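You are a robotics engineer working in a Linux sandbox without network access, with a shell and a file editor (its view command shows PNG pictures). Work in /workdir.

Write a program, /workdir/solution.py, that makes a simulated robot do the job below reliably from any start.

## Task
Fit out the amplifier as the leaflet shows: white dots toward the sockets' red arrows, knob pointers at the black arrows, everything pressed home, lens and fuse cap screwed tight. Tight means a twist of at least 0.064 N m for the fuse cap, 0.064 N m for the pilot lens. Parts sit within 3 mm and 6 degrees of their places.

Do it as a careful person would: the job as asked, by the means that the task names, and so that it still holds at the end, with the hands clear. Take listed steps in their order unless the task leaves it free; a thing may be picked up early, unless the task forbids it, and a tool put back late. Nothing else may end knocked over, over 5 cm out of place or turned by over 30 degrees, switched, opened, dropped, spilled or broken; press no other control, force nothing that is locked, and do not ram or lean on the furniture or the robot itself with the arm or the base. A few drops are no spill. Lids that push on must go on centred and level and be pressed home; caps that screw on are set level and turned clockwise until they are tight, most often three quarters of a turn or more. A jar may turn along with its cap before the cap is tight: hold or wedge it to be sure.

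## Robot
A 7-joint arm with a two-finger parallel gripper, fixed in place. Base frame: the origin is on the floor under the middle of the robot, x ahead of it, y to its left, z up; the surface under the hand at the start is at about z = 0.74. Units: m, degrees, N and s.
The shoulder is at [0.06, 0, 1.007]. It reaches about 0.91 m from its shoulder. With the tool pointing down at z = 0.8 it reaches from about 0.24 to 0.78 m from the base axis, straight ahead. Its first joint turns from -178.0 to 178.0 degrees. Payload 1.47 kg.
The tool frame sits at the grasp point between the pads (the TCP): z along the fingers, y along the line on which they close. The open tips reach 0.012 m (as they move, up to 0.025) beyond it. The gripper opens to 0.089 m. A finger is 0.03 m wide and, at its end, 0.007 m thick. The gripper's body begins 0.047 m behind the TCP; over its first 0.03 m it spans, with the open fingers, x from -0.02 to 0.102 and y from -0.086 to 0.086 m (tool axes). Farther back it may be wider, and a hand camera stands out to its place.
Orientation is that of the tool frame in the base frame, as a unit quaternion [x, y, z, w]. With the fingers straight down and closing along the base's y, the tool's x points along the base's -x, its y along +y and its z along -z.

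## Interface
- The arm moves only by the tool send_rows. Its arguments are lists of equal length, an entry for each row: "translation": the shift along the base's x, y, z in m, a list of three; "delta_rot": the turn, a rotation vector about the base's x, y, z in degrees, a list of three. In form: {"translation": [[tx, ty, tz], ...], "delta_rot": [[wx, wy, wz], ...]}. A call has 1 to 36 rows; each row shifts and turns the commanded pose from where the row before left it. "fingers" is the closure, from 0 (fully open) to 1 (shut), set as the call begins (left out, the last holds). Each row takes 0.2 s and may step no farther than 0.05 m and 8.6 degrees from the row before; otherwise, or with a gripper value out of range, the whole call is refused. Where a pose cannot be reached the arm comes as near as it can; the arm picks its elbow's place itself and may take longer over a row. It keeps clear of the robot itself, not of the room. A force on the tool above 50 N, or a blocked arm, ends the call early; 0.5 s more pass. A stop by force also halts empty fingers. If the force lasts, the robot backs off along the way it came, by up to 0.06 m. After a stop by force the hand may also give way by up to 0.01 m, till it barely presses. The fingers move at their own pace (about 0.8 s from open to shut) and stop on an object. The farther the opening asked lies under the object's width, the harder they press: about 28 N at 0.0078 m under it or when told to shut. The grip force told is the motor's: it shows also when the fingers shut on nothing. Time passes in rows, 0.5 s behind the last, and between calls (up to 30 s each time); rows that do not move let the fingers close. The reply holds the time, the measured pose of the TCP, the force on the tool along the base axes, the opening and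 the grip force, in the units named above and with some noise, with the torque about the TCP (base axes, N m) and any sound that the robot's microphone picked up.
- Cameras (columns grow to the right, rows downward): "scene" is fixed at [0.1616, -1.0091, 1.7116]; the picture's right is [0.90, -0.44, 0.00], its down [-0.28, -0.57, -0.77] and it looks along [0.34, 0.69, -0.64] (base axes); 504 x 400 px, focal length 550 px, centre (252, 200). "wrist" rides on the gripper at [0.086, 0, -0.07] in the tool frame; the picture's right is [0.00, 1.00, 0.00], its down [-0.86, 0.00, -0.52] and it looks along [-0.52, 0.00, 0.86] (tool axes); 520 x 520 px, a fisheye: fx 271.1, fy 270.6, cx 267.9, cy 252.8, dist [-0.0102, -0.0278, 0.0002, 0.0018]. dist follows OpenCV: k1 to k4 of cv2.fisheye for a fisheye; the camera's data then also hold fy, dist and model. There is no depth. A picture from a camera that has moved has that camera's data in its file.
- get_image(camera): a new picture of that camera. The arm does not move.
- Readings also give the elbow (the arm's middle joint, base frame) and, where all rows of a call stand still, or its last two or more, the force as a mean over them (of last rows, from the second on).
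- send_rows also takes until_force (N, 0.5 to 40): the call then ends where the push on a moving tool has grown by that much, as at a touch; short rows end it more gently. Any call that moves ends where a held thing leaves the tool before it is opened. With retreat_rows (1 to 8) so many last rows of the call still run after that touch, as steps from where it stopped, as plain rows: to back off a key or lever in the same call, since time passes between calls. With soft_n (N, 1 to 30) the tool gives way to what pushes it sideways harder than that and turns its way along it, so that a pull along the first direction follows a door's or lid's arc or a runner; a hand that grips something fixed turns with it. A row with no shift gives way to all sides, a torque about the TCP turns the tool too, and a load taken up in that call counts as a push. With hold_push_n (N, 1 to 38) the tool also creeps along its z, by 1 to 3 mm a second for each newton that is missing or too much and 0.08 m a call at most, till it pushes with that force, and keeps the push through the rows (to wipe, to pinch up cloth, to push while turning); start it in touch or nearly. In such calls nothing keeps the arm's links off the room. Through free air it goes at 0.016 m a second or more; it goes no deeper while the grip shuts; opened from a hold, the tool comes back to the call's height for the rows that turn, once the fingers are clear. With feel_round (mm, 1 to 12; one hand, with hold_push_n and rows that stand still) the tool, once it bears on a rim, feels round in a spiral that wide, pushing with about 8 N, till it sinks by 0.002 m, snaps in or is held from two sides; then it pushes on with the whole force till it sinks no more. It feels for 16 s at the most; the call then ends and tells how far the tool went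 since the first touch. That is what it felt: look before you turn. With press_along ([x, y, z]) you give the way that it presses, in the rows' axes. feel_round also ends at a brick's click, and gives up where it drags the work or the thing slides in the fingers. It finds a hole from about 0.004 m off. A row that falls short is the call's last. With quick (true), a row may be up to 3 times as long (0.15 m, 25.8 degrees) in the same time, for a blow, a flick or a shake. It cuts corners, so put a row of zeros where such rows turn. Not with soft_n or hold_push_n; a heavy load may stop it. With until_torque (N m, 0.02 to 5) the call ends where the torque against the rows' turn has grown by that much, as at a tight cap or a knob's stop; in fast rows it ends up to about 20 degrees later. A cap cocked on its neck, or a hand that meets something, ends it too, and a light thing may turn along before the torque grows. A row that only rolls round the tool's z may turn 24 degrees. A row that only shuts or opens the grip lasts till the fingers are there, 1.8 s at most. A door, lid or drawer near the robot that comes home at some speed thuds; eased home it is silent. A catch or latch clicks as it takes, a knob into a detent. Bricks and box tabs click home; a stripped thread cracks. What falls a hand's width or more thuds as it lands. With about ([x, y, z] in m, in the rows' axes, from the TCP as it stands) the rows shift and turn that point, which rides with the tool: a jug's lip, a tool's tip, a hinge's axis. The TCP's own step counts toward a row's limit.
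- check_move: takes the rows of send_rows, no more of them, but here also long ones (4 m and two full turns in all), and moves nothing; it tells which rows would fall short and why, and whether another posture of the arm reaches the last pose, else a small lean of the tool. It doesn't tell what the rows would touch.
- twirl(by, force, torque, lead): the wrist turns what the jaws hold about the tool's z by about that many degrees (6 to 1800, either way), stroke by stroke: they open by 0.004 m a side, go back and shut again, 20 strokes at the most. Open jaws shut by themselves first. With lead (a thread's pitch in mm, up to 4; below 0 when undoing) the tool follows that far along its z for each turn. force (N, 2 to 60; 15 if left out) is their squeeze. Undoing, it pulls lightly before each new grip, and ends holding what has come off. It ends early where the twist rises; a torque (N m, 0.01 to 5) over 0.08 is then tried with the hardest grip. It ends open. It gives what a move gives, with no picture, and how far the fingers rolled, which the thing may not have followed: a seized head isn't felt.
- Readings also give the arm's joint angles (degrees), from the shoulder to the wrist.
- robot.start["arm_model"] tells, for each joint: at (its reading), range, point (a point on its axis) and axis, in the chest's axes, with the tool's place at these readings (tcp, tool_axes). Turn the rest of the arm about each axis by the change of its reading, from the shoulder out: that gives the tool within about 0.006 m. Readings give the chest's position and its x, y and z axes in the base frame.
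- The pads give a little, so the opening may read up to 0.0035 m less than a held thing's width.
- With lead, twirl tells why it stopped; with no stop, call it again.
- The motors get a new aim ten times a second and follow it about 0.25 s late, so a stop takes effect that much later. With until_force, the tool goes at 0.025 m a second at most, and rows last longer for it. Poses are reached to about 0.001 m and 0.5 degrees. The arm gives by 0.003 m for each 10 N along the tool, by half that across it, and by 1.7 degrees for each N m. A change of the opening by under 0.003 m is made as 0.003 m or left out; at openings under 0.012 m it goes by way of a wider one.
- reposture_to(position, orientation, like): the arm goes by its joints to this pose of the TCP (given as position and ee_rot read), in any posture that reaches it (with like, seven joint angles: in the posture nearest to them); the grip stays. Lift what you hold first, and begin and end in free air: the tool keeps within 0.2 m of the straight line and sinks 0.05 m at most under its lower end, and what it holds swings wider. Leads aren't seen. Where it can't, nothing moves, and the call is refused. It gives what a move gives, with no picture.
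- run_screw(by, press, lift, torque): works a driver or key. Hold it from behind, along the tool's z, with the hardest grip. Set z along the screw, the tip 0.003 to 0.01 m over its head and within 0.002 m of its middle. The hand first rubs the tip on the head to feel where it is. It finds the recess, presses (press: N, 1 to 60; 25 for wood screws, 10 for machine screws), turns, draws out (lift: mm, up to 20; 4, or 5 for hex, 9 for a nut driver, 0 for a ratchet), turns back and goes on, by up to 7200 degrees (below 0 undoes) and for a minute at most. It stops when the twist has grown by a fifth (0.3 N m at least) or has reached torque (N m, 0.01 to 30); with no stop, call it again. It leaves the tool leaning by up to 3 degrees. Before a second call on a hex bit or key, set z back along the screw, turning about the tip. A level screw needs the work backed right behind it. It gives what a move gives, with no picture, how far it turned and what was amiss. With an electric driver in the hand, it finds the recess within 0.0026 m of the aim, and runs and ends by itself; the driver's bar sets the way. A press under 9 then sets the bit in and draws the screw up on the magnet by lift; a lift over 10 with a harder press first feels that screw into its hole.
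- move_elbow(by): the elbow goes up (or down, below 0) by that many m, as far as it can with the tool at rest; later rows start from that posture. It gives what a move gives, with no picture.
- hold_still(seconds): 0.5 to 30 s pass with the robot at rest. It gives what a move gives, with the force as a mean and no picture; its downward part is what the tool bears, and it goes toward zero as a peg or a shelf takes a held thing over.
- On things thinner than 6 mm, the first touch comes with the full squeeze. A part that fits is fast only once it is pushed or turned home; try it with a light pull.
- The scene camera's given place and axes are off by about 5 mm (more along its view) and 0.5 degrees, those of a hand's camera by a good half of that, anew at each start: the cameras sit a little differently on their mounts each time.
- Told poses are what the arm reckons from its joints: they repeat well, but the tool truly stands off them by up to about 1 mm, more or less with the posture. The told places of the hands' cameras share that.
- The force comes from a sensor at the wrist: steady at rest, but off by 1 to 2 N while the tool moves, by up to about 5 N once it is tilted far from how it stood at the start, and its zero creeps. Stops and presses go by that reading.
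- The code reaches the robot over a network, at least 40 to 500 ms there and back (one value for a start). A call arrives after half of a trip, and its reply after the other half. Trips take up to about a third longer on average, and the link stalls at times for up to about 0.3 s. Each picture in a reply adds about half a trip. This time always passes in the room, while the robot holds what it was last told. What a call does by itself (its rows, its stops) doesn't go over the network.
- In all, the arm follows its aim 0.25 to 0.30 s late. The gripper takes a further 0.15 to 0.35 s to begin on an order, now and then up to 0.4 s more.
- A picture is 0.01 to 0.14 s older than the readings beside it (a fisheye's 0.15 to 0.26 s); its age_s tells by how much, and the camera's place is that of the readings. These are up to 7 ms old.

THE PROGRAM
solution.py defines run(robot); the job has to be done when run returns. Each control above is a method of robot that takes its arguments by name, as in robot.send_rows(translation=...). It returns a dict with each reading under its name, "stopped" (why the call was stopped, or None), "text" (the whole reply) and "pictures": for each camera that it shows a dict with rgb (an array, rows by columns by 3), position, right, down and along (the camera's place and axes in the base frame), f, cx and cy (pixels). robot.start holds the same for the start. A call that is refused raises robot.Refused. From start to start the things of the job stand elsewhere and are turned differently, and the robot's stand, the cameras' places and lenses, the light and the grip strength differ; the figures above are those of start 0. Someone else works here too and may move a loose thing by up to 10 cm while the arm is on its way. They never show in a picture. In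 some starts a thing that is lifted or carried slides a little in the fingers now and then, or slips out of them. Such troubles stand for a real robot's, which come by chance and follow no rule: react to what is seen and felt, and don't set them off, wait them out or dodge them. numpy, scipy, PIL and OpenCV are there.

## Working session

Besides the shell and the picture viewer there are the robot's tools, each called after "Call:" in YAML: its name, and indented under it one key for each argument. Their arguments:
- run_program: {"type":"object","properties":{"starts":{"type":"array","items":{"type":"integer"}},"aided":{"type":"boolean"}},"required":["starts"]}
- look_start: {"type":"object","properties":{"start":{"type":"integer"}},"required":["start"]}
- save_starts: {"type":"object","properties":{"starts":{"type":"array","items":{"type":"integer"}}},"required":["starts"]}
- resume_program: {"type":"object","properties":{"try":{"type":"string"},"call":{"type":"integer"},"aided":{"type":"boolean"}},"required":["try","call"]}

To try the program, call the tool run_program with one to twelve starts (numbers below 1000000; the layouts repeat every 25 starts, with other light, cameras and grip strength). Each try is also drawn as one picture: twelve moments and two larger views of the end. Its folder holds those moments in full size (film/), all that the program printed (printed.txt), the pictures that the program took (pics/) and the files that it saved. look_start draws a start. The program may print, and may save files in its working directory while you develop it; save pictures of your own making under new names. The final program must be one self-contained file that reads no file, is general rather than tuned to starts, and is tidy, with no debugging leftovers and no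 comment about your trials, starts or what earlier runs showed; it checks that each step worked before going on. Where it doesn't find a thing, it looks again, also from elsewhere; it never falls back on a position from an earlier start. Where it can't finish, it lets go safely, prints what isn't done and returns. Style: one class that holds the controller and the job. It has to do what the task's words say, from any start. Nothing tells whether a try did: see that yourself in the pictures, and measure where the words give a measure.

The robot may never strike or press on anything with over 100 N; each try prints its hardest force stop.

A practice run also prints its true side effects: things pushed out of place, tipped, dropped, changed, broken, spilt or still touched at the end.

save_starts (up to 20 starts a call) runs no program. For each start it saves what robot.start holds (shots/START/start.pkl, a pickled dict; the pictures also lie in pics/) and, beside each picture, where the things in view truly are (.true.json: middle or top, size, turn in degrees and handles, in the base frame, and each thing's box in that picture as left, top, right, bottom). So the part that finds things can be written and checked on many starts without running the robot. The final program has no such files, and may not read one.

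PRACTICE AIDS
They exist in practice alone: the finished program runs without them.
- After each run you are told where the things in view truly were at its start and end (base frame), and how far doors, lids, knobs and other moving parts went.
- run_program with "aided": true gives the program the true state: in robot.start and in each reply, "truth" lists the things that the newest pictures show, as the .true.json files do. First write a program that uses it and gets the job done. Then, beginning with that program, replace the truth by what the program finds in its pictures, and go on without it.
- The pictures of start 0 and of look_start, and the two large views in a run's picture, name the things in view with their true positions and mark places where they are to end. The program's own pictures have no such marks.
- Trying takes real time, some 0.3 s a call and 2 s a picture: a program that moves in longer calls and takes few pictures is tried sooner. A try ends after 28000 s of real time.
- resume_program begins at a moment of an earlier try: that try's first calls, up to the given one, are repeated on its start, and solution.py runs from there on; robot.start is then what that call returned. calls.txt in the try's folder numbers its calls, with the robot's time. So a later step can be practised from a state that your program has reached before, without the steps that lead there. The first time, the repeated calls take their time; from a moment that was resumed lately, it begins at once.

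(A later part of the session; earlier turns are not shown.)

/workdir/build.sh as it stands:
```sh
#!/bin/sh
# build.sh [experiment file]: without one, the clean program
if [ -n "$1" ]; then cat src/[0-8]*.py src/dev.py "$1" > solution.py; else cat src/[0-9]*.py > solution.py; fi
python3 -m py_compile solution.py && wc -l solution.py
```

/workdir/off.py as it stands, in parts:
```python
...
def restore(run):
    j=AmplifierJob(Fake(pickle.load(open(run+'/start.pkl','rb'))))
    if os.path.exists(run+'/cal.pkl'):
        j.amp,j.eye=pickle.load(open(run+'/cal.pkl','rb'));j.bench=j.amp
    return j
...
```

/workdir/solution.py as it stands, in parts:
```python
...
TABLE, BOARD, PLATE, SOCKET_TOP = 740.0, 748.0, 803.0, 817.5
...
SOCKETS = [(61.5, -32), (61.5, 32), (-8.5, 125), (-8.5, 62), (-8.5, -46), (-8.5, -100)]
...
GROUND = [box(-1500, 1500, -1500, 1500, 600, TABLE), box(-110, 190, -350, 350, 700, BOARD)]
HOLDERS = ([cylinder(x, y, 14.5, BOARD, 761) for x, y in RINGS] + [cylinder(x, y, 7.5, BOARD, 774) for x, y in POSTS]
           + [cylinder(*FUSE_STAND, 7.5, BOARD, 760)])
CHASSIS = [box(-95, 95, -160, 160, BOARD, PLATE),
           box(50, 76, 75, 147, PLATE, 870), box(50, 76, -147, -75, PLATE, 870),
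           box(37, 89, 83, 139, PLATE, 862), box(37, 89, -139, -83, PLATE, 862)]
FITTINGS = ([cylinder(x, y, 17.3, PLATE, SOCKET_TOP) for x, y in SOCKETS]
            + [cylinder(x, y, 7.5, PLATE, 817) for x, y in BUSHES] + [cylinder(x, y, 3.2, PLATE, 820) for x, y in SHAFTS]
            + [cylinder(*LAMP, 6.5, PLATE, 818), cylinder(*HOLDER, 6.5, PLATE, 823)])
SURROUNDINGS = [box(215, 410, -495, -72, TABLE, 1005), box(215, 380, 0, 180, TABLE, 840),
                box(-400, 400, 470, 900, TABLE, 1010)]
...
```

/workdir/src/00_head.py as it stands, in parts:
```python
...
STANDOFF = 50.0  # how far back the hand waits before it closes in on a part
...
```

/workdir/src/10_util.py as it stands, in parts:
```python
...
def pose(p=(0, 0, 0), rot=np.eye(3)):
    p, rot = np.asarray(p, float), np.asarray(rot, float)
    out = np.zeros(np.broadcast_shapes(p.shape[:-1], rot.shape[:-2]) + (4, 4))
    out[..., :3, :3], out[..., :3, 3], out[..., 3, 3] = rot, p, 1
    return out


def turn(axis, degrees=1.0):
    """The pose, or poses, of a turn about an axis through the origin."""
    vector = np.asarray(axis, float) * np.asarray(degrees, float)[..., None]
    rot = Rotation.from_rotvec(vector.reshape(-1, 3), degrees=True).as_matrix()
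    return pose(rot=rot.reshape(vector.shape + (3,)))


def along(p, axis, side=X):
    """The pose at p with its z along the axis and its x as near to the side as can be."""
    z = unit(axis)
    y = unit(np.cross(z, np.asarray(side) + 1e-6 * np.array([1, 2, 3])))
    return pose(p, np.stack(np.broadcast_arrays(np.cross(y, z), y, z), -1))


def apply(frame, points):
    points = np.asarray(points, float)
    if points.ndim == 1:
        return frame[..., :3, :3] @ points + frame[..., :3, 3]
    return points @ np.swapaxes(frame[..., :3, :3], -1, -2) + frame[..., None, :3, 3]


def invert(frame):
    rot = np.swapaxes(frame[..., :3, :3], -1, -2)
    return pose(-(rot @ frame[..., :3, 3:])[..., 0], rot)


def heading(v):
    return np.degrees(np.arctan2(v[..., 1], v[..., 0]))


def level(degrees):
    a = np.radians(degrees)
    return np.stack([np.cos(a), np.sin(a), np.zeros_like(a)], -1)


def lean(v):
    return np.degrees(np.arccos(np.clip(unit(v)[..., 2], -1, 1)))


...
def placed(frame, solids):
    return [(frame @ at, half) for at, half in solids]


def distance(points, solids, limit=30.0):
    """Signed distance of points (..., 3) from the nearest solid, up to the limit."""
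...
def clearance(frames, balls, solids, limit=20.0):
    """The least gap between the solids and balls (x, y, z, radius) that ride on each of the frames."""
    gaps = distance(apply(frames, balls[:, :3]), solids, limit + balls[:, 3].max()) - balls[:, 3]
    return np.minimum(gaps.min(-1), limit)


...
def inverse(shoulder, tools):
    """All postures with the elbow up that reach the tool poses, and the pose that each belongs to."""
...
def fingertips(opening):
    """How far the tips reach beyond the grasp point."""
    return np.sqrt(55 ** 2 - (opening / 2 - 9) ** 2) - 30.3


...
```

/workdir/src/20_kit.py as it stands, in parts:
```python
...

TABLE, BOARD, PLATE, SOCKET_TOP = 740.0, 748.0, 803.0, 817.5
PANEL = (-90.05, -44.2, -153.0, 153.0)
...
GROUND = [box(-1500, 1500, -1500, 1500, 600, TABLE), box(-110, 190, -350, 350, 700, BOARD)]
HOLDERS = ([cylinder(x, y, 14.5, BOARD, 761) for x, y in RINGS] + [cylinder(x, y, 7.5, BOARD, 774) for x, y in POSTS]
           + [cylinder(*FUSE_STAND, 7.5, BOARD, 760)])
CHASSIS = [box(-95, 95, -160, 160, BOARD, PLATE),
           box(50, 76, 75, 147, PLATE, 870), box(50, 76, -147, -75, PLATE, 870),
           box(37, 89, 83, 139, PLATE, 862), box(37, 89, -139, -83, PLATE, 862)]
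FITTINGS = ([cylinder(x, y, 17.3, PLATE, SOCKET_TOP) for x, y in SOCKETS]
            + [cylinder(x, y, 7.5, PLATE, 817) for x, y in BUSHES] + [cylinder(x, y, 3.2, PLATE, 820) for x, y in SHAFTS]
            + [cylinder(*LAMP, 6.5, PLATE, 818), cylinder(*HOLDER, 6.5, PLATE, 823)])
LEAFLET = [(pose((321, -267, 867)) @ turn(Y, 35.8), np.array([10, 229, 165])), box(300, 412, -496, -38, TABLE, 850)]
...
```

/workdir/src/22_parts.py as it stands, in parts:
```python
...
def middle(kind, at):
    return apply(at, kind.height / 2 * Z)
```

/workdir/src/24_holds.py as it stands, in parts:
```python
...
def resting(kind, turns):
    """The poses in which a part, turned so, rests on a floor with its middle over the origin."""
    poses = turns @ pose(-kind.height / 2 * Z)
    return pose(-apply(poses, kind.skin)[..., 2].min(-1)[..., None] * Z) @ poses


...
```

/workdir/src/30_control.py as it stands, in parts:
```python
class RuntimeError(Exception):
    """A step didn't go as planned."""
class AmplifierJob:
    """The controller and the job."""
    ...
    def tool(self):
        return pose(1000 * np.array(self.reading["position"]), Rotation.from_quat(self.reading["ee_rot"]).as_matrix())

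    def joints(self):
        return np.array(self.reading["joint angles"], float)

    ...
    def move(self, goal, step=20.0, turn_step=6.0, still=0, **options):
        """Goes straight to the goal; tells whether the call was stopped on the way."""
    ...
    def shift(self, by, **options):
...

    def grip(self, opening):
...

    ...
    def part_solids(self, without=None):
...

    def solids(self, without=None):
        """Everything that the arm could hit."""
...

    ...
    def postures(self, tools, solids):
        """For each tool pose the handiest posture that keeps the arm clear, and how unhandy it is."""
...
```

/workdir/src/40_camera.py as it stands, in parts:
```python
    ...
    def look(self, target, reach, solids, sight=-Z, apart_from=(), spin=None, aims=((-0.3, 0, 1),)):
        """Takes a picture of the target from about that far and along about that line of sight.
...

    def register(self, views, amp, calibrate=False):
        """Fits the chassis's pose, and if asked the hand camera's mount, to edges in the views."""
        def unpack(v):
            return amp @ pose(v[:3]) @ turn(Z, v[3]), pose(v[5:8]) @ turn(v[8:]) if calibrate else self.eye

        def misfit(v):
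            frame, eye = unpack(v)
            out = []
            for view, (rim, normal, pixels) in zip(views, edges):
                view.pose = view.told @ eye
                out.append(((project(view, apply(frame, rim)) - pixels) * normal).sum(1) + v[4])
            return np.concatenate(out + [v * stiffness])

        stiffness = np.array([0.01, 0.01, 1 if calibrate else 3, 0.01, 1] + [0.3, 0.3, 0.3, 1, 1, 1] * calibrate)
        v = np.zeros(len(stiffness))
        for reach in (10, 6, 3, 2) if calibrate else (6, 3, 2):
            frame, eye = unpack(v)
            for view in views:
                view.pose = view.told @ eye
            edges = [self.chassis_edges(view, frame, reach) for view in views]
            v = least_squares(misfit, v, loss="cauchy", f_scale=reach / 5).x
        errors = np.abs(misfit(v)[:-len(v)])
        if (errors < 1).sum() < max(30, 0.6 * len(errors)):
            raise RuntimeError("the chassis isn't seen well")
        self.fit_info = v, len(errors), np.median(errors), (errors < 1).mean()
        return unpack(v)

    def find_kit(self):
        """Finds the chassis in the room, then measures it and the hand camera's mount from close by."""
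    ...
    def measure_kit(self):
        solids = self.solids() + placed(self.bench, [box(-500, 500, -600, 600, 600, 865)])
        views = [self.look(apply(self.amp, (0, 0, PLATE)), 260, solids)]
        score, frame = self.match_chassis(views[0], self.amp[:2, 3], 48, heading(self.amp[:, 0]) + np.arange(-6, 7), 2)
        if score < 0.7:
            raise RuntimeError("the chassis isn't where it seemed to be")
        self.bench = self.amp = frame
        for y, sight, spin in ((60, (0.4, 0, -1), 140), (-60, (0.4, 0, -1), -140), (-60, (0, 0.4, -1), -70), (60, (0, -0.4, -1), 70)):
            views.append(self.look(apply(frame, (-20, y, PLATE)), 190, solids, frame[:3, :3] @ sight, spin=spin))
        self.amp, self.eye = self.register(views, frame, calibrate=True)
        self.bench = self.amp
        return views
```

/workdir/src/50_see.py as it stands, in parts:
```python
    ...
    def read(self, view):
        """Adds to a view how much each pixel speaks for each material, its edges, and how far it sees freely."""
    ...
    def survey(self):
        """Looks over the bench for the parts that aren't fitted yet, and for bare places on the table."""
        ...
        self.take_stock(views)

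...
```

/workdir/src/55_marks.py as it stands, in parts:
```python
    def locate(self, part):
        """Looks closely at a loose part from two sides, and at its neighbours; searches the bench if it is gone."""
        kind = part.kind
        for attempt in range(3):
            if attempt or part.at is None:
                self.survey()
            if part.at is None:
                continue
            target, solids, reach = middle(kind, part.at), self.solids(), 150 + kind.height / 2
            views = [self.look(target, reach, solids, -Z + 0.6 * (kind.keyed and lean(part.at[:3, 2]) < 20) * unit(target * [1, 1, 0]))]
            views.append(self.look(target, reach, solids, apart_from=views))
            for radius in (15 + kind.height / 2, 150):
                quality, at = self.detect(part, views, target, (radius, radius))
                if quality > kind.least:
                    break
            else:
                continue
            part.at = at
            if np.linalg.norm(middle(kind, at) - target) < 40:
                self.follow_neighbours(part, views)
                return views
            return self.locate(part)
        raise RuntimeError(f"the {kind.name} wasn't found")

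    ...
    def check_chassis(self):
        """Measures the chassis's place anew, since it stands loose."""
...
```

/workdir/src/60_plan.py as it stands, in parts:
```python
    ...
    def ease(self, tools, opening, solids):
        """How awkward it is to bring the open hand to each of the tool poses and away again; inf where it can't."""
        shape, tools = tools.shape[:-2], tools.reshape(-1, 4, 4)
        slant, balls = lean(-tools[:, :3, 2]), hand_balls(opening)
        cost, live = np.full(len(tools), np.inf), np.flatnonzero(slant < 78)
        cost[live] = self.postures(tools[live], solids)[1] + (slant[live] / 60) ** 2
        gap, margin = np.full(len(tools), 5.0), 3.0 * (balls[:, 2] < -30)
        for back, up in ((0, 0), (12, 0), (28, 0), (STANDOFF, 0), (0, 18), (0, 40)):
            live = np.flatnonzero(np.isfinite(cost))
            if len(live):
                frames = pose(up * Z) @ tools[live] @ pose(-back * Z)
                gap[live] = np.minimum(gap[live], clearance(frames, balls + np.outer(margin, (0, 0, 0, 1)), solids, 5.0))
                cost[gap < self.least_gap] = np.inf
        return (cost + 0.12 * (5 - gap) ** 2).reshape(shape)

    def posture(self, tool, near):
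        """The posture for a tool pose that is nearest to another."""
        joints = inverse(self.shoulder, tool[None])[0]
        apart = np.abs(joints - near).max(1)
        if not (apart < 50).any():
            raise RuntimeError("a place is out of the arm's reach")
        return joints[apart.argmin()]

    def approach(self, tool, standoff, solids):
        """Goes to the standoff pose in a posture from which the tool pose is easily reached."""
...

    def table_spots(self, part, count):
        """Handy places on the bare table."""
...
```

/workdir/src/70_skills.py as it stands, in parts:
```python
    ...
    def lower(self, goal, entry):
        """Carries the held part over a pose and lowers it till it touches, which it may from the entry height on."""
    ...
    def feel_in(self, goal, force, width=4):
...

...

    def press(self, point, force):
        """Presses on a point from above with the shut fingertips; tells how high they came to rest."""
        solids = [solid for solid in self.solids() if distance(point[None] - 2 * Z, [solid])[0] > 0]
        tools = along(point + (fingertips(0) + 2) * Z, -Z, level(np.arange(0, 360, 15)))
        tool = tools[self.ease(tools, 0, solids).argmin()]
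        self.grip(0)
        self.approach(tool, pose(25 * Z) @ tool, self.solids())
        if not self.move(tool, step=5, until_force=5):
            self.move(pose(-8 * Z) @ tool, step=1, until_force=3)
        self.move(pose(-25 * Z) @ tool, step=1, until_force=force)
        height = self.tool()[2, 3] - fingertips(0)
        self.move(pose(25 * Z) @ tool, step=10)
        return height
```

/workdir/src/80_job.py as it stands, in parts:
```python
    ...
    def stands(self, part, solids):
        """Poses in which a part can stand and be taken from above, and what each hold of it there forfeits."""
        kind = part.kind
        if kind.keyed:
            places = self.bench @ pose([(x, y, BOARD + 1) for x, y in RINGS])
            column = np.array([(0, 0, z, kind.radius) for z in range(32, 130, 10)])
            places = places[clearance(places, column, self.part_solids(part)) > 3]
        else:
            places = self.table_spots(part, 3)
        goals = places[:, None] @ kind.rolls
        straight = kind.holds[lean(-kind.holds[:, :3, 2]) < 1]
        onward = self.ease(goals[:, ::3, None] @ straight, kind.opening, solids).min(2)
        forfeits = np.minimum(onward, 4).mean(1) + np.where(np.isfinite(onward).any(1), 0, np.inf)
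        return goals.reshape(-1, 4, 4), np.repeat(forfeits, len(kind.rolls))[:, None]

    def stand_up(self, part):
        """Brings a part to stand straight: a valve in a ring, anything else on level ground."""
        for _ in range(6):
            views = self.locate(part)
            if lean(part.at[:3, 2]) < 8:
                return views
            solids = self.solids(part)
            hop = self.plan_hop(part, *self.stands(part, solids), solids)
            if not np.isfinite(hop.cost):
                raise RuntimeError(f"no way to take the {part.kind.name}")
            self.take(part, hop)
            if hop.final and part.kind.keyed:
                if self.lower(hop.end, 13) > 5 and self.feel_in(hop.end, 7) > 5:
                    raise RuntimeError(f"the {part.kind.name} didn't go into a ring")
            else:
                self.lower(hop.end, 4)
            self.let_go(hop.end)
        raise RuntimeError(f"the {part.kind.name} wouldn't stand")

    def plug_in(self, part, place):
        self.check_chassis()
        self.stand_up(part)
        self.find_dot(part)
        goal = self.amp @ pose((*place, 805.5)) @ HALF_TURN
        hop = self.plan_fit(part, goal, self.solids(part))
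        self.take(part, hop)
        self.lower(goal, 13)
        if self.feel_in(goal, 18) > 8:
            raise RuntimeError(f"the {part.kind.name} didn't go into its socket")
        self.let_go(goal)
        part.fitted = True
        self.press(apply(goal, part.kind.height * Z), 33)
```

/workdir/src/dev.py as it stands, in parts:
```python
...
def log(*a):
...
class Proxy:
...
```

```bash
cd /workdir && cat >> src/dev.py <<'E'

TRUE = {'capacitor': 'plug-in capacitor', 'rectifier': 'rectifier valve', 'preamp valve': 'preamp valve', 'power valve': 'power valve', 'shield': 'valve shield', 'guard': 'valve guard', 'fuse cap': 'fuse cap', 'lens': 'pilot lens', 'knob': 'pointer knob', 'fuse': 'cartridge fuse'}
def K(j, p): return apply(invert(j.amp), p)
def truth_of(j, kind, c):
    T = [t for t in (j.robot.truth or []) if t['name'] == TRUE[kind.name] or (kind is FUSE and 'cartridge' in t['name'])]
    if not T: return ''
    t = min(T, key=lambda t: np.linalg.norm(1000 * np.array(t['centre']) - c))
    return 'TRUE d%s tilt %s yaw %s ft %s' % (1000 * np.array(t['centre']) - c, t.get('tilt'), t.get('yaw'), t.get('foot_top_z'))
def state(j):
    with open('state.pkl', 'ab') as g:
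        pickle.dump(dict(n=j.robot.n, amp=j.amp, bench=j.bench, eye=j.eye, bare=j.bare, white=j.white, parts=[{a: b for a, b in vars(p).items() if a != 'kind'} for p in j.parts]), g)
def load_state(j, path, n):
    with open(path, 'rb') as g:
        while True:
            try: s = pickle.load(g)
            except EOFError: break
            if s['n'] <= n: best = s
    for a in ('amp', 'bench', 'eye', 'bare', 'white'): setattr(j, a, best[a])
    for p, d in zip(j.parts, best['parts']): vars(p).update(d)
def show(j, x):
    if isinstance(x, SimpleNamespace):
        if hasattr(x, 'kind'): return x.kind.name
        if hasattr(x, 'cost'): return 'hop(%.1f %s)' % (x.cost, 'final' if x.final else 'rest')
        return '.'
    if isinstance(x, np.ndarray): return str(K(j, x[:3, 3])) if x.shape == (4, 4) else (str(x) if x.size < 5 else '.')
    if isinstance(x, (float, np.floating)): return '%.2f' % x
    if isinstance(x, list): return '.'
    return str(x)
def traced(name):
    f = getattr(AmplifierJob, name)
    def g(j, *a, **k):
        t = time.process_time()
        if name in ('plug_in', 'take', 'press', 'survey') or name.startswith('fit_') or name.startswith('screw'): log('>', name, *[show(j, x) for x in a], 'call', j.robot.n); state(j)
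        try: o = f(j, *a, **k)
        except RuntimeError as e:
            log('!', name, e); raise
        extra = ''
        p = a[0] if a and hasattr(a[0], 'kind') else None
        if name in ('locate', 'find_dot') and p.at is not None:
            extra = 'K%s tilt %.0f head %.1f q%.2f ' % (K(j, middle(p.kind, p.at)), lean(p.at[:3, 2]), heading(p.at[:3, 0]), getattr(p, 'quality', 0)) + truth_of(j, p.kind, middle(p.kind, p.at))
        if name == 'confirm': extra = 'q%.2f %s' % j.dbg
        if name == 'dot_in': extra = '%s c%.2f z%.1f' % (o, *j.dbg[1:]); o_ = None
        if name == 'plan_hop' or name == 'plan_fit':
            h = p.kind.holds[o.hold]; extra = 'lean %d>%d end K%s' % (lean(-(o.start @ h)[:3, 2]), lean(-(o.end @ h)[:3, 2]), K(j, middle(p.kind, o.end)).round())
        if name == 'check_chassis': extra = '%s %.2f' % (j.amp[:3, 3], heading(j.amp[:, 0]))
        if name == 'survey': extra = ' '.join('%s%s' % (q.kind.name[:3], None if q.at is None else K(j, middle(q.kind, q.at))[:2].round().astype(int)) for q in j.parts if not q.fitted)
        log('<', name, '' if o is None or name == 'dot_in' else show(j, o), extra, 'cpu%.0f' % (time.process_time() - t) if time.process_time() - t > 2 else '')
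        if name in ('locate', 'survey', 'let_go', 'find_dot', 'press'): state(j)
        return o
    setattr(AmplifierJob, name, g)
for _n in vars(AmplifierJob).copy():
    if _n in 'plug_in take press survey locate find_dot confirm dot_in plan_hop plan_fit check_chassis lower feel_in let_go stand_up check_hold_'.split() or _n.startswith('fit_') or _n.startswith('screw'): traced(_n)
def begin(robot):
    r = Proxy(robot); j = AmplifierJob(r); r.job = j
    return r, j
def one(j, kind): return [p for p in j.parts if p.kind is kind and not p.fitted][0]
E
sed -i 's/^            part.at = at$/            part.at, part.quality = at, quality/' src/55_marks.py
sed -i 's/        self.fit_info = .*\n//' src/40_camera.py
cat > exp/m1.py <<'E'

def run(robot):
    r, j = begin(robot)
    try:
        j.find_kit(); pickle.dump((j.amp, j.eye), open('cal.pkl', 'wb'))
        log('KIT', j.amp[:3, 3], heading(j.amp[:, 0]))
        j.survey()
        for name, p in [('table', s[:3, 3]) for s in j.table_spots(j.parts[1], 2)] + [('plate', apply(j.amp, (15, 15, PLATE))), ('socket', apply(j.amp, (-8, 62, SOCKET_TOP)))]:
            tools = along(p + (fingertips(0) + 2) * Z, -Z, level(np.arange(0, 360, 15))); tool = tools[j.ease(tools, 0, j.solids()).argmin()]
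            j.grip(0); j.approach(tool, pose(25 * Z) @ tool, j.solids()); j.move(pose(5 * Z) @ tool, step=5); j.move(pose(-10 * Z) @ tool, step=0.6, until_force=3)
            log('TOUCH', name, round(j.tool()[2, 3] - fingertips(0), 1), 'expected', round(p[2], 1), r.last['force']); j.shift(25 * Z)
        j.plug_in(one(j, RECTIFIER), SOCKETS[0])
        j.plug_in(one(j, CAPACITOR), SOCKETS[1])
        j.check_chassis()
    except Exception:
        log(traceback.format_exc()); print(traceback.format_exc()[-300:])
    log('CPU', time.process_time())
E
sh build.sh exp/m1.py
```

```text
1424 solution.py
```

Call:
run_program:
  starts: [0,7]
  aided: true

```text
start 0: the program ran to its end; ended at 130 s after 67 calls; force stops 0; side effects: none; picture: runs/013_start0/film.png
truly, at the start (base frame, m): plug-in capacitor middle [0.704, 0.145, 0.765], turned 27.0 degrees; rectifier valve middle [0.696, 0.062, 0.766], turned 23.0 degrees; preamp valve middle [0.756, 0.225, 0.762], turned -95.0 degrees; preamp valve middle [0.658, 0.264, 0.763], turned -31.0 degrees; power valve middle [0.706, -0.017, 0.763], turned 64.0 degrees; power valve middle [0.555, -0.245, 0.794], turned -80.0 degrees; valve shield middle [0.524, 0.308, 0.768], turned 122.0 degrees; valve shield middle [0.674, 0.337, 0.766], turned 123.0 degrees; valve guard middle [0.686, -0.322, 0.77], turned -60.0 degrees; fuse cap middle [0.526, -0.304, 0.76], turned 91.0 degrees; pilot lens middle [0.515, -0.381, 0.753], turned -43.0 degrees; pointer knob middle [0.55, 0.19, 0.756], turned -65.0 degrees; pointer knob middle [0.492, 0.19, 0.756], turned -130.0 degrees; pointer knob middle [0.492, 0.245, 0.756], turned -80.0 degrees; amplifier chassis middle [0.565, -0.02, 0.809], turned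 -90.0 degrees; brown kit board middle [0.605, -0.02, 0.757], turned -90.0 degrees
truly, at the end (base frame, m): plug-in capacitor middle [0.704, 0.145, 0.765], turned 27.0 degrees; rectifier valve middle [0.696, 0.062, 0.766], turned 23.0 degrees; preamp valve middle [0.756, 0.225, 0.762], turned -95.0 degrees; preamp valve middle [0.658, 0.264, 0.763], turned -31.0 degrees; power valve middle [0.706, -0.017, 0.763], turned 64.0 degrees; power valve middle [0.555, -0.245, 0.794], turned -80.0 degrees; valve shield middle [0.524, 0.308, 0.768], turned 122.0 degrees; valve shield middle [0.674, 0.337, 0.766], turned 123.0 degrees; valve guard middle [0.686, -0.322, 0.77], turned -60.0 degrees; fuse cap middle [0.526, -0.304, 0.76], turned 91.0 degrees; pilot lens middle [0.515, -0.381, 0.753], turned -43.0 degrees; pointer knob middle [0.55, 0.19, 0.756], turned -65.0 degrees; pointer knob middle [0.492, 0.19, 0.756], turned -130.0 degrees; pointer knob middle [0.492, 0.245, 0.756], turned -80.0 degrees; amplifier chassis middle [0.565, -0.02, 0.809], turned -90.0 degrees; brown kit board middle [0.605, -0.02, 0.757], turned -90.0 degrees
py", line 1151, in approach
    self.travel(self.posture(standoff, joints[0]), solids)
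                ~~~~~~~~~~~~^^^^^^^^^^^^^^^^^^^^^
  File "solution.py", line 1143, in posture
    raise RuntimeError("a place is out of the arm's reach")
<run_path>.RuntimeError: a place is out of the arm's reach

start 7: the program ran to its end; ended at 260 s after 147 calls; force stops 0; side effects: amp rectifier is still touched; picture: runs/013_start7/film.png
truly, at the start (base frame, m): cartridge fuse middle [0.49, -0.18, 0.764], turned -90.0 degrees; plug-in capacitor middle [0.736, 0.191, 0.765], turned 19.0 degrees; rectifier valve middle [0.72, -0.165, 0.766], turned 76.0 degrees; preamp valve middle [0.625, 0.255, 0.784], turned -70.0 degrees; preamp valve middle [0.394, 0.368, 0.755], turned -177.0 degrees; power valve middle [0.737, 0.001, 0.763], turned -101.0 degrees; power valve middle [0.457, -0.323, 0.762], turned -147.0 degrees; valve shield middle [0.495, 0.353, 0.767], turned 148.0 degrees; valve shield middle [0.718, 0.315, 0.768], turned -117.0 degrees; valve guard middle [0.64, -0.275, 0.798], turned 0.0 degrees; fuse cap middle [0.457, -0.265, 0.76], turned -66.0 degrees; pilot lens middle [0.522, -0.296, 0.757], turned 169.0 degrees; pointer knob middle [0.55, 0.24, 0.756], turned -65.0 degrees; pointer knob middle [0.441, 0.183, 0.749], turned 36.0 degrees; pointer knob middle [0.442, 0.296, 0.749], turned -60.0 degrees; amplifier chassis middle [0.565, 0.03, 0.809], turned -90.0 degrees
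truly, at the end (base frame, m): cartridge fuse middle [0.49, -0.18, 0.764], turned -90.0 degrees; plug-in capacitor middle [0.736, 0.191, 0.765], turned 19.0 degrees; rectifier valve middle [0.627, -0.001, 0.865], turned 41.0 degrees; preamp valve middle [0.625, 0.255, 0.784], turned -70.0 degrees; preamp valve middle [0.394, 0.368, 0.755], turned -177.0 degrees; power valve middle [0.737, 0.001, 0.763], turned -101.0 degrees; power valve middle [0.457, -0.323, 0.762], turned -147.0 degrees; valve shield middle [0.495, 0.353, 0.767], turned 148.0 degrees; valve shield middle [0.718, 0.316, 0.768], turned -117.0 degrees; valve guard middle [0.64, -0.275, 0.798], turned 0.0 degrees; fuse cap middle [0.457, -0.265, 0.76], turned -66.0 degrees; pilot lens middle [0.522, -0.296, 0.757], turned 169.0 degrees; pointer knob middle [0.55, 0.24, 0.756], turned -65.0 degrees; pointer knob middle [0.441, 0.183, 0.749], turned 36.0 degrees; pointer knob middle [0.442, 0.296, 0.749], turned -60.0 degrees; amplifier chassis middle [0.565, 0.03, 0.809], turned -90.0 degrees
^^^^^^^^^^^^^^^^^^^^^^^^
  File "solution.py", line 1385, in g
    try: o = f(j, *a, **k)
             ~^^^^^^^^^^^^
  File "solution.py", line 1313, in plug_in
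    raise RuntimeError(f"the {part.kind.name} didn't go into its socket")
<run_path>.RuntimeError: the rectifier didn't go into its socket
```

```bash
cd /workdir && cat > l.sh <<'E'
# l.sh run [from-line pattern] [width]: log without swings and pictures
grep -v -E " swing K| pic[0-9]+ " runs/$1/log.txt | sed -n "/${2:-.}/,\$p" | sed -e 's/the force on the tool changed by as much as was asked[^"]*/F/' -e 's/  */ /g' | cut -c1-${3:-230}
E
sh l.sh 013_start7; echo; sh l.sh 013_start0 | grep -E "TOUCH|KIT|^[<>!]"; tail -22 runs/013_start0/log.txt | head -8
```

```text
KIT [564.3 30.4 2.1] 0.10796344991017046
> survey call 15
< survey gua[ 75 -305] cap[171 162] pre[-169 338] pre[ 60 225] rec[ 155 -196] shi[154 285] shi[-70 323] kno[-15 210] kno[-122 266] kno[-123 153] pow[-107 -350] pow[171 -29] fus[-108 -294] len[ -43 -326] fus[ -75 -210] cpu13
 #34 t63 send_ K[-164.8 -247.8 966.5] F[-0.2 0. -0.2] w0.0/20 {'fingers': 1.0} 
 #36 t67 send_ K[-225. -404.2 771.4] F[-0.3 -0.3 -0.1] w0.0/20 
 #37 t71 send_ K[-224.9 -403.9 762.2] F[-0.3 -0.1 0.2] w0.0/21 {'until_force': 3} ["stopped in row 17: F"]
TOUCH table 740.3 expected 742.1 [-0.3, -0.1, 0.2]
 #38 t73 send_ K[-224.4 -405.8 787.4] F[-0.4 -0.2 -0.3] w0.0/20 
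 #39 t74 send_ K[-224.5 -405.5 787.1] F[-0.5 -0.3 -0.1] w0.0/20 {'fingers': 1.0} 
 #44 t83 send_ K[-255. 374.8 771.1] F[-0.2 -0.2 -0.2] w0.0/20 
 #45 t87 send_ K[-254.9 374.8 762. ] F[-0.3 -0.4 0.3] w0.0/19 {'until_force': 3} ["stopped in row 17: F"]
TOUCH table 740.1 expected 742.1 [-0.3, -0.4, 0.3]
 #46 t88 send_ K[-255. 374.7 787.1] F[ 0. -0.2 0. ] w0.0/20 
 #47 t89 send_ K[-255. 374.8 786.7] F[-0.2 -0.2 0. ] w0.0/20 {'fingers': 1.0} 
 #51 t96 send_ K[ 15.2 15. 833.7] F[-0.3 -0.2 0. ] w0.0/20 
 #52 t100 send_ K[ 15.4 15.4 826.2] F[-0.5 0. 0.4] w0.0/20 {'until_force': 3} ["stopped in row 19: F"]
TOUCH plate 804.3 expected 805.1 [-0.5, 0.0, 0.4]
 #53 t101 send_ K[ 15.2 15.2 850.7] F[-0.2 -0.1 0. ] w0.0/20 
 #54 t102 send_ K[ 14.7 15.1 850.6] F[-0.4 -0.1 -0.3] w0.0/21 {'fingers': 1.0} 
 #56 t105 send_ K[ -8. 61.8 848.4] F[-0.3 0. -0.1] w0.0/19 
 #57 t109 send_ K[ -8.1 62.1 840.9] F[-0.4 -0.1 0.2] w0.0/20 {'until_force': 3} ["stopped in row 17: F"]
TOUCH socket 819.0 expected 819.6 [-0.4, -0.1, 0.2]
 #58 t110 send_ K[ -8.8 61.9 866.3] F[-0.4 -0.2 -0.3] w0.0/20 
> plug_in rectifier (62, -32) call 58
< check_chassis [564.3 30.5 2.1] 0.15 
< locate . K[ 155.9 -196. 766.1] tilt 85 head -33.2 q0.75 TRUE d[-0.8 0.1 -2.2] tilt 86 yaw 76.0 ft [0.739, 0.792] 
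< plan_hop hop(6.3 rest) lean 15>4 end K[-225. -405. 758.] 
> take rectifier hop(6.3 rest) call 68
 #69 t126 send_ K[ 129.4 -220.6 886. ] F[-0.5 -0.3 -0.1] w44.4/0 {'fingers': 0.494} 
< confirm q0.79 [1. 0.9 2.1] 
 #73 t133 send_ K[ 175.9 -202.5 782.9] F[ 0.1 0.5 -0.4] w44.4/0 {'until_force': 7} 
 #74 t134 send_ K[ 175.9 -202.5 783.1] F[ 0.2 0.5 -0.3] w38.1/25 {'fingers': 0.685} 
 #75 t136 send_ K[ 175.6 -202.5 822.9] F[ 0.2 0.4 -0.8] w38.1/25 
< take 
 #79 t144 send_ K[-214.6 -422.7 784. ] F[-0.2 -0.2 -0.5] w38.1/25 {'until_force': 5} 
 #80 t146 send_ K[-214.2 -423.1 776.1] F[-0.6 0. 0.1] w38.1/25 {'until_force': 4} ["stopped in row 9: F"]
< lower 0.01 
 #81 t147 send_ K[-214.2 -423.1 776.1] F[-0.5 0.1 -0.1] w44.4/0 {'fingers': 0.494} 
 #82 t149 send_ K[-217. -419.7 826.3] F[-0.4 0.1 -0.1] w44.4/0 
< let_go 
< locate . K[-228. -407.6 757.7] tilt 85 head 120.0 q0.67 TRUE d[-0.4 1.7 -2.8] tilt 87 yaw -162.0 ft [0.731, 0.784] 
< plan_hop hop(2.2 final) lean 40>45 end K[ -10. -225. 798.] 
> take rectifier hop(2.2 final) call 88
 #89 t159 send_ K[-199.4 -430.3 877.6] F[-0.7 -0.5 -0.3] w44.4/0 {'fingers': 0.494} 
< confirm q0.63 [ 2.7 -2.6 0.4] 
 #93 t165 send_ K[-211.4 -436.3 771. ] F[-0.3 -0.2 -1.2] w44.4/0 {'until_force': 7} 
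 #94 t167 send_ K[-211.4 -436.3 771. ] F[-0.2 -0.2 -1.1] w36.7/23 {'fingers': 0.685} 
 #95 t168 send_ K[-211.8 -435.7 811. ] F[-0.3 -0.2 -1.7] w36.7/23 
< take 
 #98 t175 send_ K[ 0.5 -222.3 849.4] F[ 1.1 1.2 -2.1] w36.7/23 {'until_force': 5} 
 #99 t179 send_ K[ 0.3 -222.5 834. ] F[ 1.5 1.1 -1. ] w36.7/23 {'until_force': 4} ["stopped in row 16: F"]
< lower 1.32 
 #100 t180 send_ K[ 0.3 -222.6 834. ] F[ 1.4 1.2 -1.4] w44.9/0 {'fingers': 0.494} 
 #101 t182 send_ K[ 16.6 -217.2 851.3] F[ 1.3 0.8 -2. ] w44.9/0 ['out of reach, approached as far as the arm can: row 3 (row 3: the arm is stretched; short by 0.006 m and 0.0 degrees)']
< let_go 
< locate . K[ -11.1 -225.2 798.5] tilt 0 head 0.0 q0.75 TRUE d[ 0.2 -1.2 -1.6] tilt 0 yaw 30.0 ft [0.749, 0.849] 
< stand_up . cpu8
< dot_in (None, np.float64(159.92852153812294)) c0.00 z10.0 
< dot_in (None, np.float64(0.3308524887756097)) c0.00 z10.0 
< dot_in (np.float64(-61.143038815789815), np.float64(-111.30405891962533)) c0.88 z21.2 
< dot_in (np.float64(-58.17907262428761), np.float64(-102.35018763453391)) c1.02 z20.8 
< find_dot K[ -11.1 -225.2 798.5] tilt 0 head -58.2 q0.75 TRUE d[ 0.2 -1.2 -1.6] tilt 0 yaw 30.0 ft [0.749, 0.849] cpu2
< plan_fit hop(0.6 final) lean 0>0 end K[ 62. -32. 855.] 
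> take rectifier hop(0.6 final) call 132
 #133 t224 send_ K[ -88.1 -248.5 835.6] F[-0.5 -0.3 -0.3] w44.9/0 {'fingers': 0.494} 
< confirm q0.64 [-1. 0.1 -1.8] 
 #139 t232 send_ K[ -10.6 -224.6 821.4] F[-0.4 -0.2 -0.3] w44.9/0 {'until_force': 7} 
 #140 t234 send_ K[ -10.6 -224.5 821.5] F[-0.4 -0.3 -0.2] w36.4/27 {'fingers': 0.685} 
 #141 t236 send_ K[ -10.5 -224.9 861.3] F[-0.2 0. -0.7] w36.4/27 
< take 
 #145 t241 send_ K[ 62.6 -32.1 894.6] F[-0.5 -0.3 -0.6] w36.4/28 {'until_force': 5} 
 #146 t243 send_ K[ 62.9 -32. 888.6] F[-0.3 -0.2 0.1] w36.4/28 {'until_force': 4} ["stopped in row 9: F"]
< lower 10.60 
 #147 t260 send_ K[ 62.9 -30.7 886.4] F[-5.7 3.5 6.4] w36.4/27 {'hold_push_n': 18, 'feel_round': 4, 'press_along': [0, 0, -1]} ['the tool went since the first touch: [-0.0002, 0.0013, -0.0025]']
< feel_in 8.45 
! plug_in the rectifier didn't go into its socket
Traceback (most recent call last):
 File "solution.py", line 1419, in run
 j.plug_in(one(j, RECTIFIER), SOCKETS[0])
 ~~~~~~~~~^^^^^^^^^^^^^^^^^^^^^^^^^^^^^^^
 File "solution.py", line 1385, in g
 try: o = f(j, *a, **k)
 ~^^^^^^^^^^^^
 File "solution.py", line 1313, in plug_in
 raise RuntimeError(f"the {part.kind.name} didn't go into its socket")
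<run_path>.RuntimeError: the rectifier didn't go into its socket

CPU 27.489259054

KIT [565.8 -18.3 2.5] 0.3064656753207446
> survey call 15
< survey gua[ 121 -302] cap[139 166] pre[ 92 285] pre[191 245] rec[132 81] shi[-41 329] shi[111 358] kno[-14 211] kno[-72 211] kno[-72 265] pow[142 4] pow[ -11 -225] fus[ -39 -284] len[ -50 -363] fus[ -75 -210] cpu15
TOUCH table 741.9 expected 742.5 [-0.2, 0.3, 0.3]
TOUCH table 741.8 expected 742.5 [-0.2, 0.3, 0.5]
TOUCH plate 805.9 expected 805.5 [-0.6, -0.1, 0.3]
TOUCH socket 820.7 expected 820.0 [-0.2, 0.2, 0.5]
> plug_in rectifier (62, -32) call 57
< check_chassis [565.9 -17.8 2.5] 0.28 
< locate . K[131. 79.2 766.4] tilt 85 head -97.2 q0.76 TRUE d[-0.5 -0.1 -2.9] tilt 86 yaw 23.0 ft [0.739, 0.792] cpu2
< plan_hop hop(4.6 final) lean 19>75 end K[135. 225. 798.] 
> take rectifier hop(4.6 final) call 66
! take a place is out of the arm's reach
! stand_up a place is out of the arm's reach
! plug_in a place is out of the arm's reach
<run_path>.RuntimeError: a place is out of the arm's reach
    self.stand_up(part)
    ~~~~~~~~~~~~~^^^^^^
  File "solution.py", line 1385, in g
    try: o = f(j, *a, **k)
             ~^^^^^^^^^^^^
  File "solution.py", line 1295, in stand_up
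    self.take(part, hop)
    ~~~~~~~~~^^^^^^^^^^^
```

```bash
cd /workdir && python3 - <<'E'
import re
def sub(f,a,b,n=1):
    s=open(f).read();assert a in s,(f,a);open(f,'w').write(s.replace(a,b) if n==0 else s.replace(a,b,n))
open('ed.py','w').write('''def sub(f,a,b,n=1):
    f='/workdir/src/'+[x for x in __import__('os').listdir('/workdir/src') if x.startswith(f)][0]
    s=open(f).read();assert a in s,(f,a);open(f,'w').write(s.replace(a,b) if n==0 else s.replace(a,b,n))
def cut(f,a,b,new):
    f='/workdir/src/'+[x for x in __import__('os').listdir('/workdir/src') if x.startswith(f)][0]
    s=open(f).read();i=s.index(a);k=s.index(b,i+1) if b else len(s);open(f,'w').write(s[:i]+new+s[k:])
''')
from ed import *
sub('20','740.0, 748.0, 803.0, 817.5','740.0, 748.0, 804.0, 818.6')
sub('20','14.5, BOARD, 761)','14.5, BOARD, 762)')
sub('20','PLATE, 870','PLATE, 871',0);sub('20','PLATE, 862','PLATE, 863',0)
sub('20','3.2, PLATE, 820','3.2, PLATE, 821');sub('20','6.5, PLATE, 818','6.5, PLATE, 819');sub('20','6.5, PLATE, 823','6.5, PLATE, 824')
sub('40','def register(self, views, amp, calibrate=False):','def register(self, views, amp, calibrate=False, height_known=True):')
sub('40','[0.01, 0.01, 1 if calibrate else 3, 0.01, 1]','[0.01, 0.01, 30 if height_known else 1, 0.01, 1]')
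sub('40','''        self.amp, self.eye = self.register(views, frame, calibrate=True)
        self.bench = self.amp
        return views
''','''        self.bench = self.amp = frame = self.register(views, frame, calibrate=True, height_known=False)[0]
        spot = apply(frame, (15, 15, PLATE))
        height = self.press(spot, 0) - spot[2]
        if abs(height) > 5:
            raise RuntimeError("the chassis isn't as high as it seemed to be")
        self.amp, self.eye = self.register(views, pose(height * Z) @ frame, calibrate=True)
        self.bench = self.amp
''')
sub('40','        self.fit_info = v, len(errors), np.median(errors), (errors < 1).mean()\n','')
cut('70','    def press(',None,'''    def press(self, point, force):
        """Presses on a point from above with the shut fingertips, or just touches it; tells how high they stopped."""
        solids = [solid for solid in self.solids() if distance(point[None] - 2 * Z, [solid])[0] > 0]
        tools = along(point + fingertips(0) * Z, -Z, level(np.arange(0, 360, 15)))
        tool = tools[self.ease(pose(3 * Z) @ tools, 0, solids).argmin()]
        self.approach(tool, pose(25 * Z) @ tool, self.solids())
        self.grip(0)
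        if not self.move(pose(7 * Z) @ tool, step=5, until_force=5):
            self.move(pose(-8 * Z) @ tool, step=0.6, until_force=3)
        if force:
            self.shift(-30 * Z, step=1, until_force=force)
        height = self.tool()[2, 3] - fingertips(0)
        self.move(pose(25 * Z) @ tool, step=10)
        return height
''')
sub('70','''        self.approach(tool, pose(25 * Z) @ tool, self.solids())
        self.grip(0)
''','''        self.grip(0)
        self.approach(tool, pose(25 * Z) @ tool, self.solids())
''')
cut('60','        cost[live] = self.postures','    def posture(','''        joints = np.zeros((len(tools), 7))
        joints[live], cost[live] = self.postures(tools[live], solids)
        gap, margin = np.full(len(tools), 5.0), 3.0 * (balls[:, 2] < -30)
        for back, up in ((0, 0), (12, 0), (28, 0), (STANDOFF, 0), (0, 18), (0, 45)):
            live = np.flatnonzero(np.isfinite(cost))
            if len(live) == 0:
                break
            frames = pose(up * Z) @ tools[live] @ pose(-back * Z)
            gap[live] = np.minimum(gap[live], clearance(frames, balls + np.outer(margin, (0, 0, 0, 1)), solids, 5.0))
            cost[gap < self.least_gap] = np.inf
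            if back + up > 40:
                others, which = inverse(self.shoulder, frames)
                cost[np.setdiff1d(live, live[which[np.abs(others - joints[live[which]]).max(1) < 35]])] = np.inf
        return (cost + (slant / 60) ** 2 + 0.12 * (5 - gap) ** 2).reshape(shape)

''')
sub('80','''        self.lower(goal, 13)
        if self.feel_in(goal, 18)''','''        self.lower(hop.end, 13)
        if self.feel_in(hop.end, 18)''')
E
cat > t_none.py <<'E'
from t_sur import *
for s,idx in ((14,4),(14,11),(14,10),(0,3),(1,1),(2,2),(2,3),(3,10),(3,11),(4,10),(4,11),(9,13),(4,13)):
    j=restore(f'runs/012_start{s}');j.bare=pickle.load(open(f'tmp/bare{s}.pkl','rb'))
    for p,at in zip(j.parts,pickle.load(open(f'tmp/sur{s}.pkl','rb'))): p.at=at
    p=j.parts[idx];k=p.kind;T=(p.at@k.rolls)[:,None]@k.holds;o=[]
    fixed=placed(j.bench,GROUND+HOLDERS)+placed(j.amp,CHASSIS+FITTINGS)
    for name,so in (('all',j.solids(p)),('noparts',fixed+placed(j.bench,SURROUNDINGS)),('nosurr',fixed+j.part_solids(p))):
        for g in (0.8,-1,-3):
            j.least_gap=g;c=j.ease(T,k.opening,so).min()
            if np.isfinite(c): o.append('%s g%.0f %.1f'%(name,g,c));break
        else: o.append(name+' none')
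    print(s,k.name,apply(invert(j.bench),middle(k,p.at)),'axis',j.bench[:3,:3].T@p.at[:3,2],o)
E
python3 t_none.py
```

```text
14 rectifier [117.9 -51.6 767.7] axis [ 0.  -1.   0.1] ['all g-1 6.5', 'noparts g-1 6.5', 'nosurr g-1 5.1']
14 power valve [203.  -90.9 755.2] axis [-0.  1.  0.] ['all g-3 6.3', 'noparts g-3 6.3', 'nosurr g1 1.5']
14 power valve [  -6.3 -223.6  792. ] axis [-0.1 -0.1  1. ] ['all g1 0.2', 'noparts g1 0.2', 'nosurr g1 0.2']
0 preamp valve [191.2 245.4 760.8] axis [-1.   0.   0.1] ['all g1 0.6', 'noparts g1 0.6', 'nosurr g1 0.6']
1 capacitor [230.1 215.1 755.8] axis [-0.8 -0.5 -0. ] ['all none', 'noparts none', 'nosurr g1 0.4']
2 preamp valve [ 33.4 337.8 763.2] axis [ 1.  -0.1 -0. ] ['all g1 0.5', 'noparts g1 0.5', 'nosurr g1 0.5']
2 preamp valve [ 76.  195.4 763.2] axis [-0.9 -0.5 -0. ] ['all g-3 7.6', 'noparts g-3 7.6', 'nosurr g-3 7.6']
3 power valve [150.   63.7 762.7] axis [-1.   0.1 -0. ] ['all g1 0.5', 'noparts g1 0.5', 'nosurr g1 0.5']
3 power valve [ -79.5 -176.9  762.9] axis [-1.  0. -0.] ['all g-3 8.8', 'noparts g-3 8.8', 'nosurr g-3 8.8']
4 power valve [-121.5 -255.8  759.3] axis [-0.9 -0.4 -0.1] ['all g1 0.4', 'noparts g1 0.4', 'nosurr g1 0.4']
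4 power valve [  13.9 -275.9  762.8] axis [0.9 0.4 0. ] ['all none', 'noparts g1 0.6', 'nosurr none']
9 lens [ -41.9 -380.2  749.6] axis [-0.3 -0.2 -0.9] ['all g1 0.8', 'noparts g1 0.3', 'nosurr g1 0.8']
4 lens [ -72.3 -400.9  750.4] axis [0.1 1.  0. ] ['all g1 0.9', 'noparts g1 0.9', 'nosurr g1 0.9']
```

```bash
cd /workdir && cat > t_x.py <<'E'
from t_sur import *
j=restore('runs/012_start9');j.bare=pickle.load(open('tmp/bare9.pkl','rb'))
for p,at in zip(j.parts,pickle.load(open('tmp/sur9.pkl','rb'))): p.at=at
p=j.parts[13];k=p.kind;so=j.solids(p)
rests=(j.table_spots(p,3)[:,None]@k.rests).reshape(-1,4,4);pitch=lean(-k.holds[:,:3,2]*[1,1,-1]*[1,1,1]).round()
pitch=lean(k.holds[:,:3,2]*-1).round()
for name,P in (('take',p.at@k.rolls),('lay',rests),('stand',j.stands(p,so)[0])):
    e=j.ease(P[:,None]@k.holds,k.opening,so).min(0);print(name,{int(a):round(float(e[pitch==a].min()),1) for a in np.unique(pitch)})
for h in k.holds[pitch==45]: print(apply(invert(h),6*Z),apply(h,[(15,0,24.6),(-15,0,24.6)])[:,[0,2]].ravel())
E
python3 t_x.py
```

```text
take {0: inf, 15: inf, 30: inf, 45: inf, 60: inf, 75: inf, 90: inf, 105: inf, 120: inf, 135: inf, 150: 1.1, 165: 0.8, 180: inf}
lay {0: inf, 15: inf, 30: 1.6, 45: 1.1, 60: 0.6, 75: 0.3, 90: 1.3, 105: 0.3, 120: 0.6, 135: 1.1, 150: 1.5, 165: inf, 180: inf}
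stand {0: 1.7, 15: inf, 30: inf, 45: inf, 60: inf, 75: inf, 90: inf, 105: inf, 120: inf, 135: inf, 150: inf, 165: inf, 180: inf}
[-0.   0.  16.7] [-16.2  11.    5.  -10.2]
[ 0.   0.  10.7] [-20.4   6.8   0.8 -14.4]
[ 7.   0.  17.7] [-10.5   6.8  10.7 -14.4]
[10.   0.  19.7] [ -7.    6.1  14.2 -15.2]
[ 0.   0.  16.7] [  5.  -10.2 -16.2  11. ]
[ 0.  -0.  10.7] [  0.8 -14.4 -20.4   6.8]
[-7.   0.  17.7] [ 10.7 -14.4 -10.5   6.8]
[-10.    0.   19.7] [ 14.2 -15.2  -7.    6.1]
[-2.7  0.  19.4] [-16.2  14.8   5.   -6.4]
[-2.7  0.  13.4] [-20.4  10.6   0.8 -10.6]
[ 4.3  0.  20.4] [-10.5  10.6  10.7 -10.6]
[ 7.3  0.  22.4] [ -7.    9.9  14.2 -11.4]
[ 2.7  0.  19.4] [  5.   -6.4 -16.2  14.8]
[ 2.7  0.  13.4] [  0.8 -10.6 -20.4  10.6]
[-4.3  0.  20.4] [ 10.7 -10.6 -10.5  10.6]
[-7.3  0.  22.4] [ 14.2 -11.4  -7.    9.9]
```

```bash
cd /workdir
python3 - <<'E'
from ed import *
sub('80','''        goals = places[:, None] @ kind.rolls
        straight''','''        goals = places[:, None] @ kind.rolls
        straight''')
sub('80','''        return goals.reshape(-1, 4, 4), np.repeat(forfeits, len(kind.rolls))[:, None]
''','''        goals, forfeits = goals.reshape(-1, 4, 4), np.repeat(forfeits, len(kind.rolls))
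        if kind.height < 30:
            tipped = goals @ pose(Z) @ resting(kind, turn(Y, -28))
            goals, forfeits = np.concatenate([goals, tipped]), np.concatenate([forfeits, forfeits + 2])
        return goals, forfeits[:, None]
''')
E
cat > exp/m2.py <<'E'

def run(robot):
    r, j = begin(robot)
    try:
        j.find_kit(); pickle.dump((j.amp, j.eye), open('cal.pkl', 'wb'))
        log('KIT', j.amp[:3, 3], heading(j.amp[:, 0]))
        j.survey()
        for kind, place in zip((RECTIFIER, CAPACITOR, PREAMP, PREAMP, POWER, POWER), SOCKETS):
            p = one(j, kind); j.plug_in(p, place)
            j.look(middle(kind, p.at), 170, j.solids(), j.amp[:3, 0] - Z); log('END', truth_of(j, kind, middle(kind, p.at)))
    except Exception:
        log(traceback.format_exc()[-500:])
    state(j); log('CPU', time.process_time())
E
sh build.sh exp/m2.py
```

```text
1433 solution.py
```

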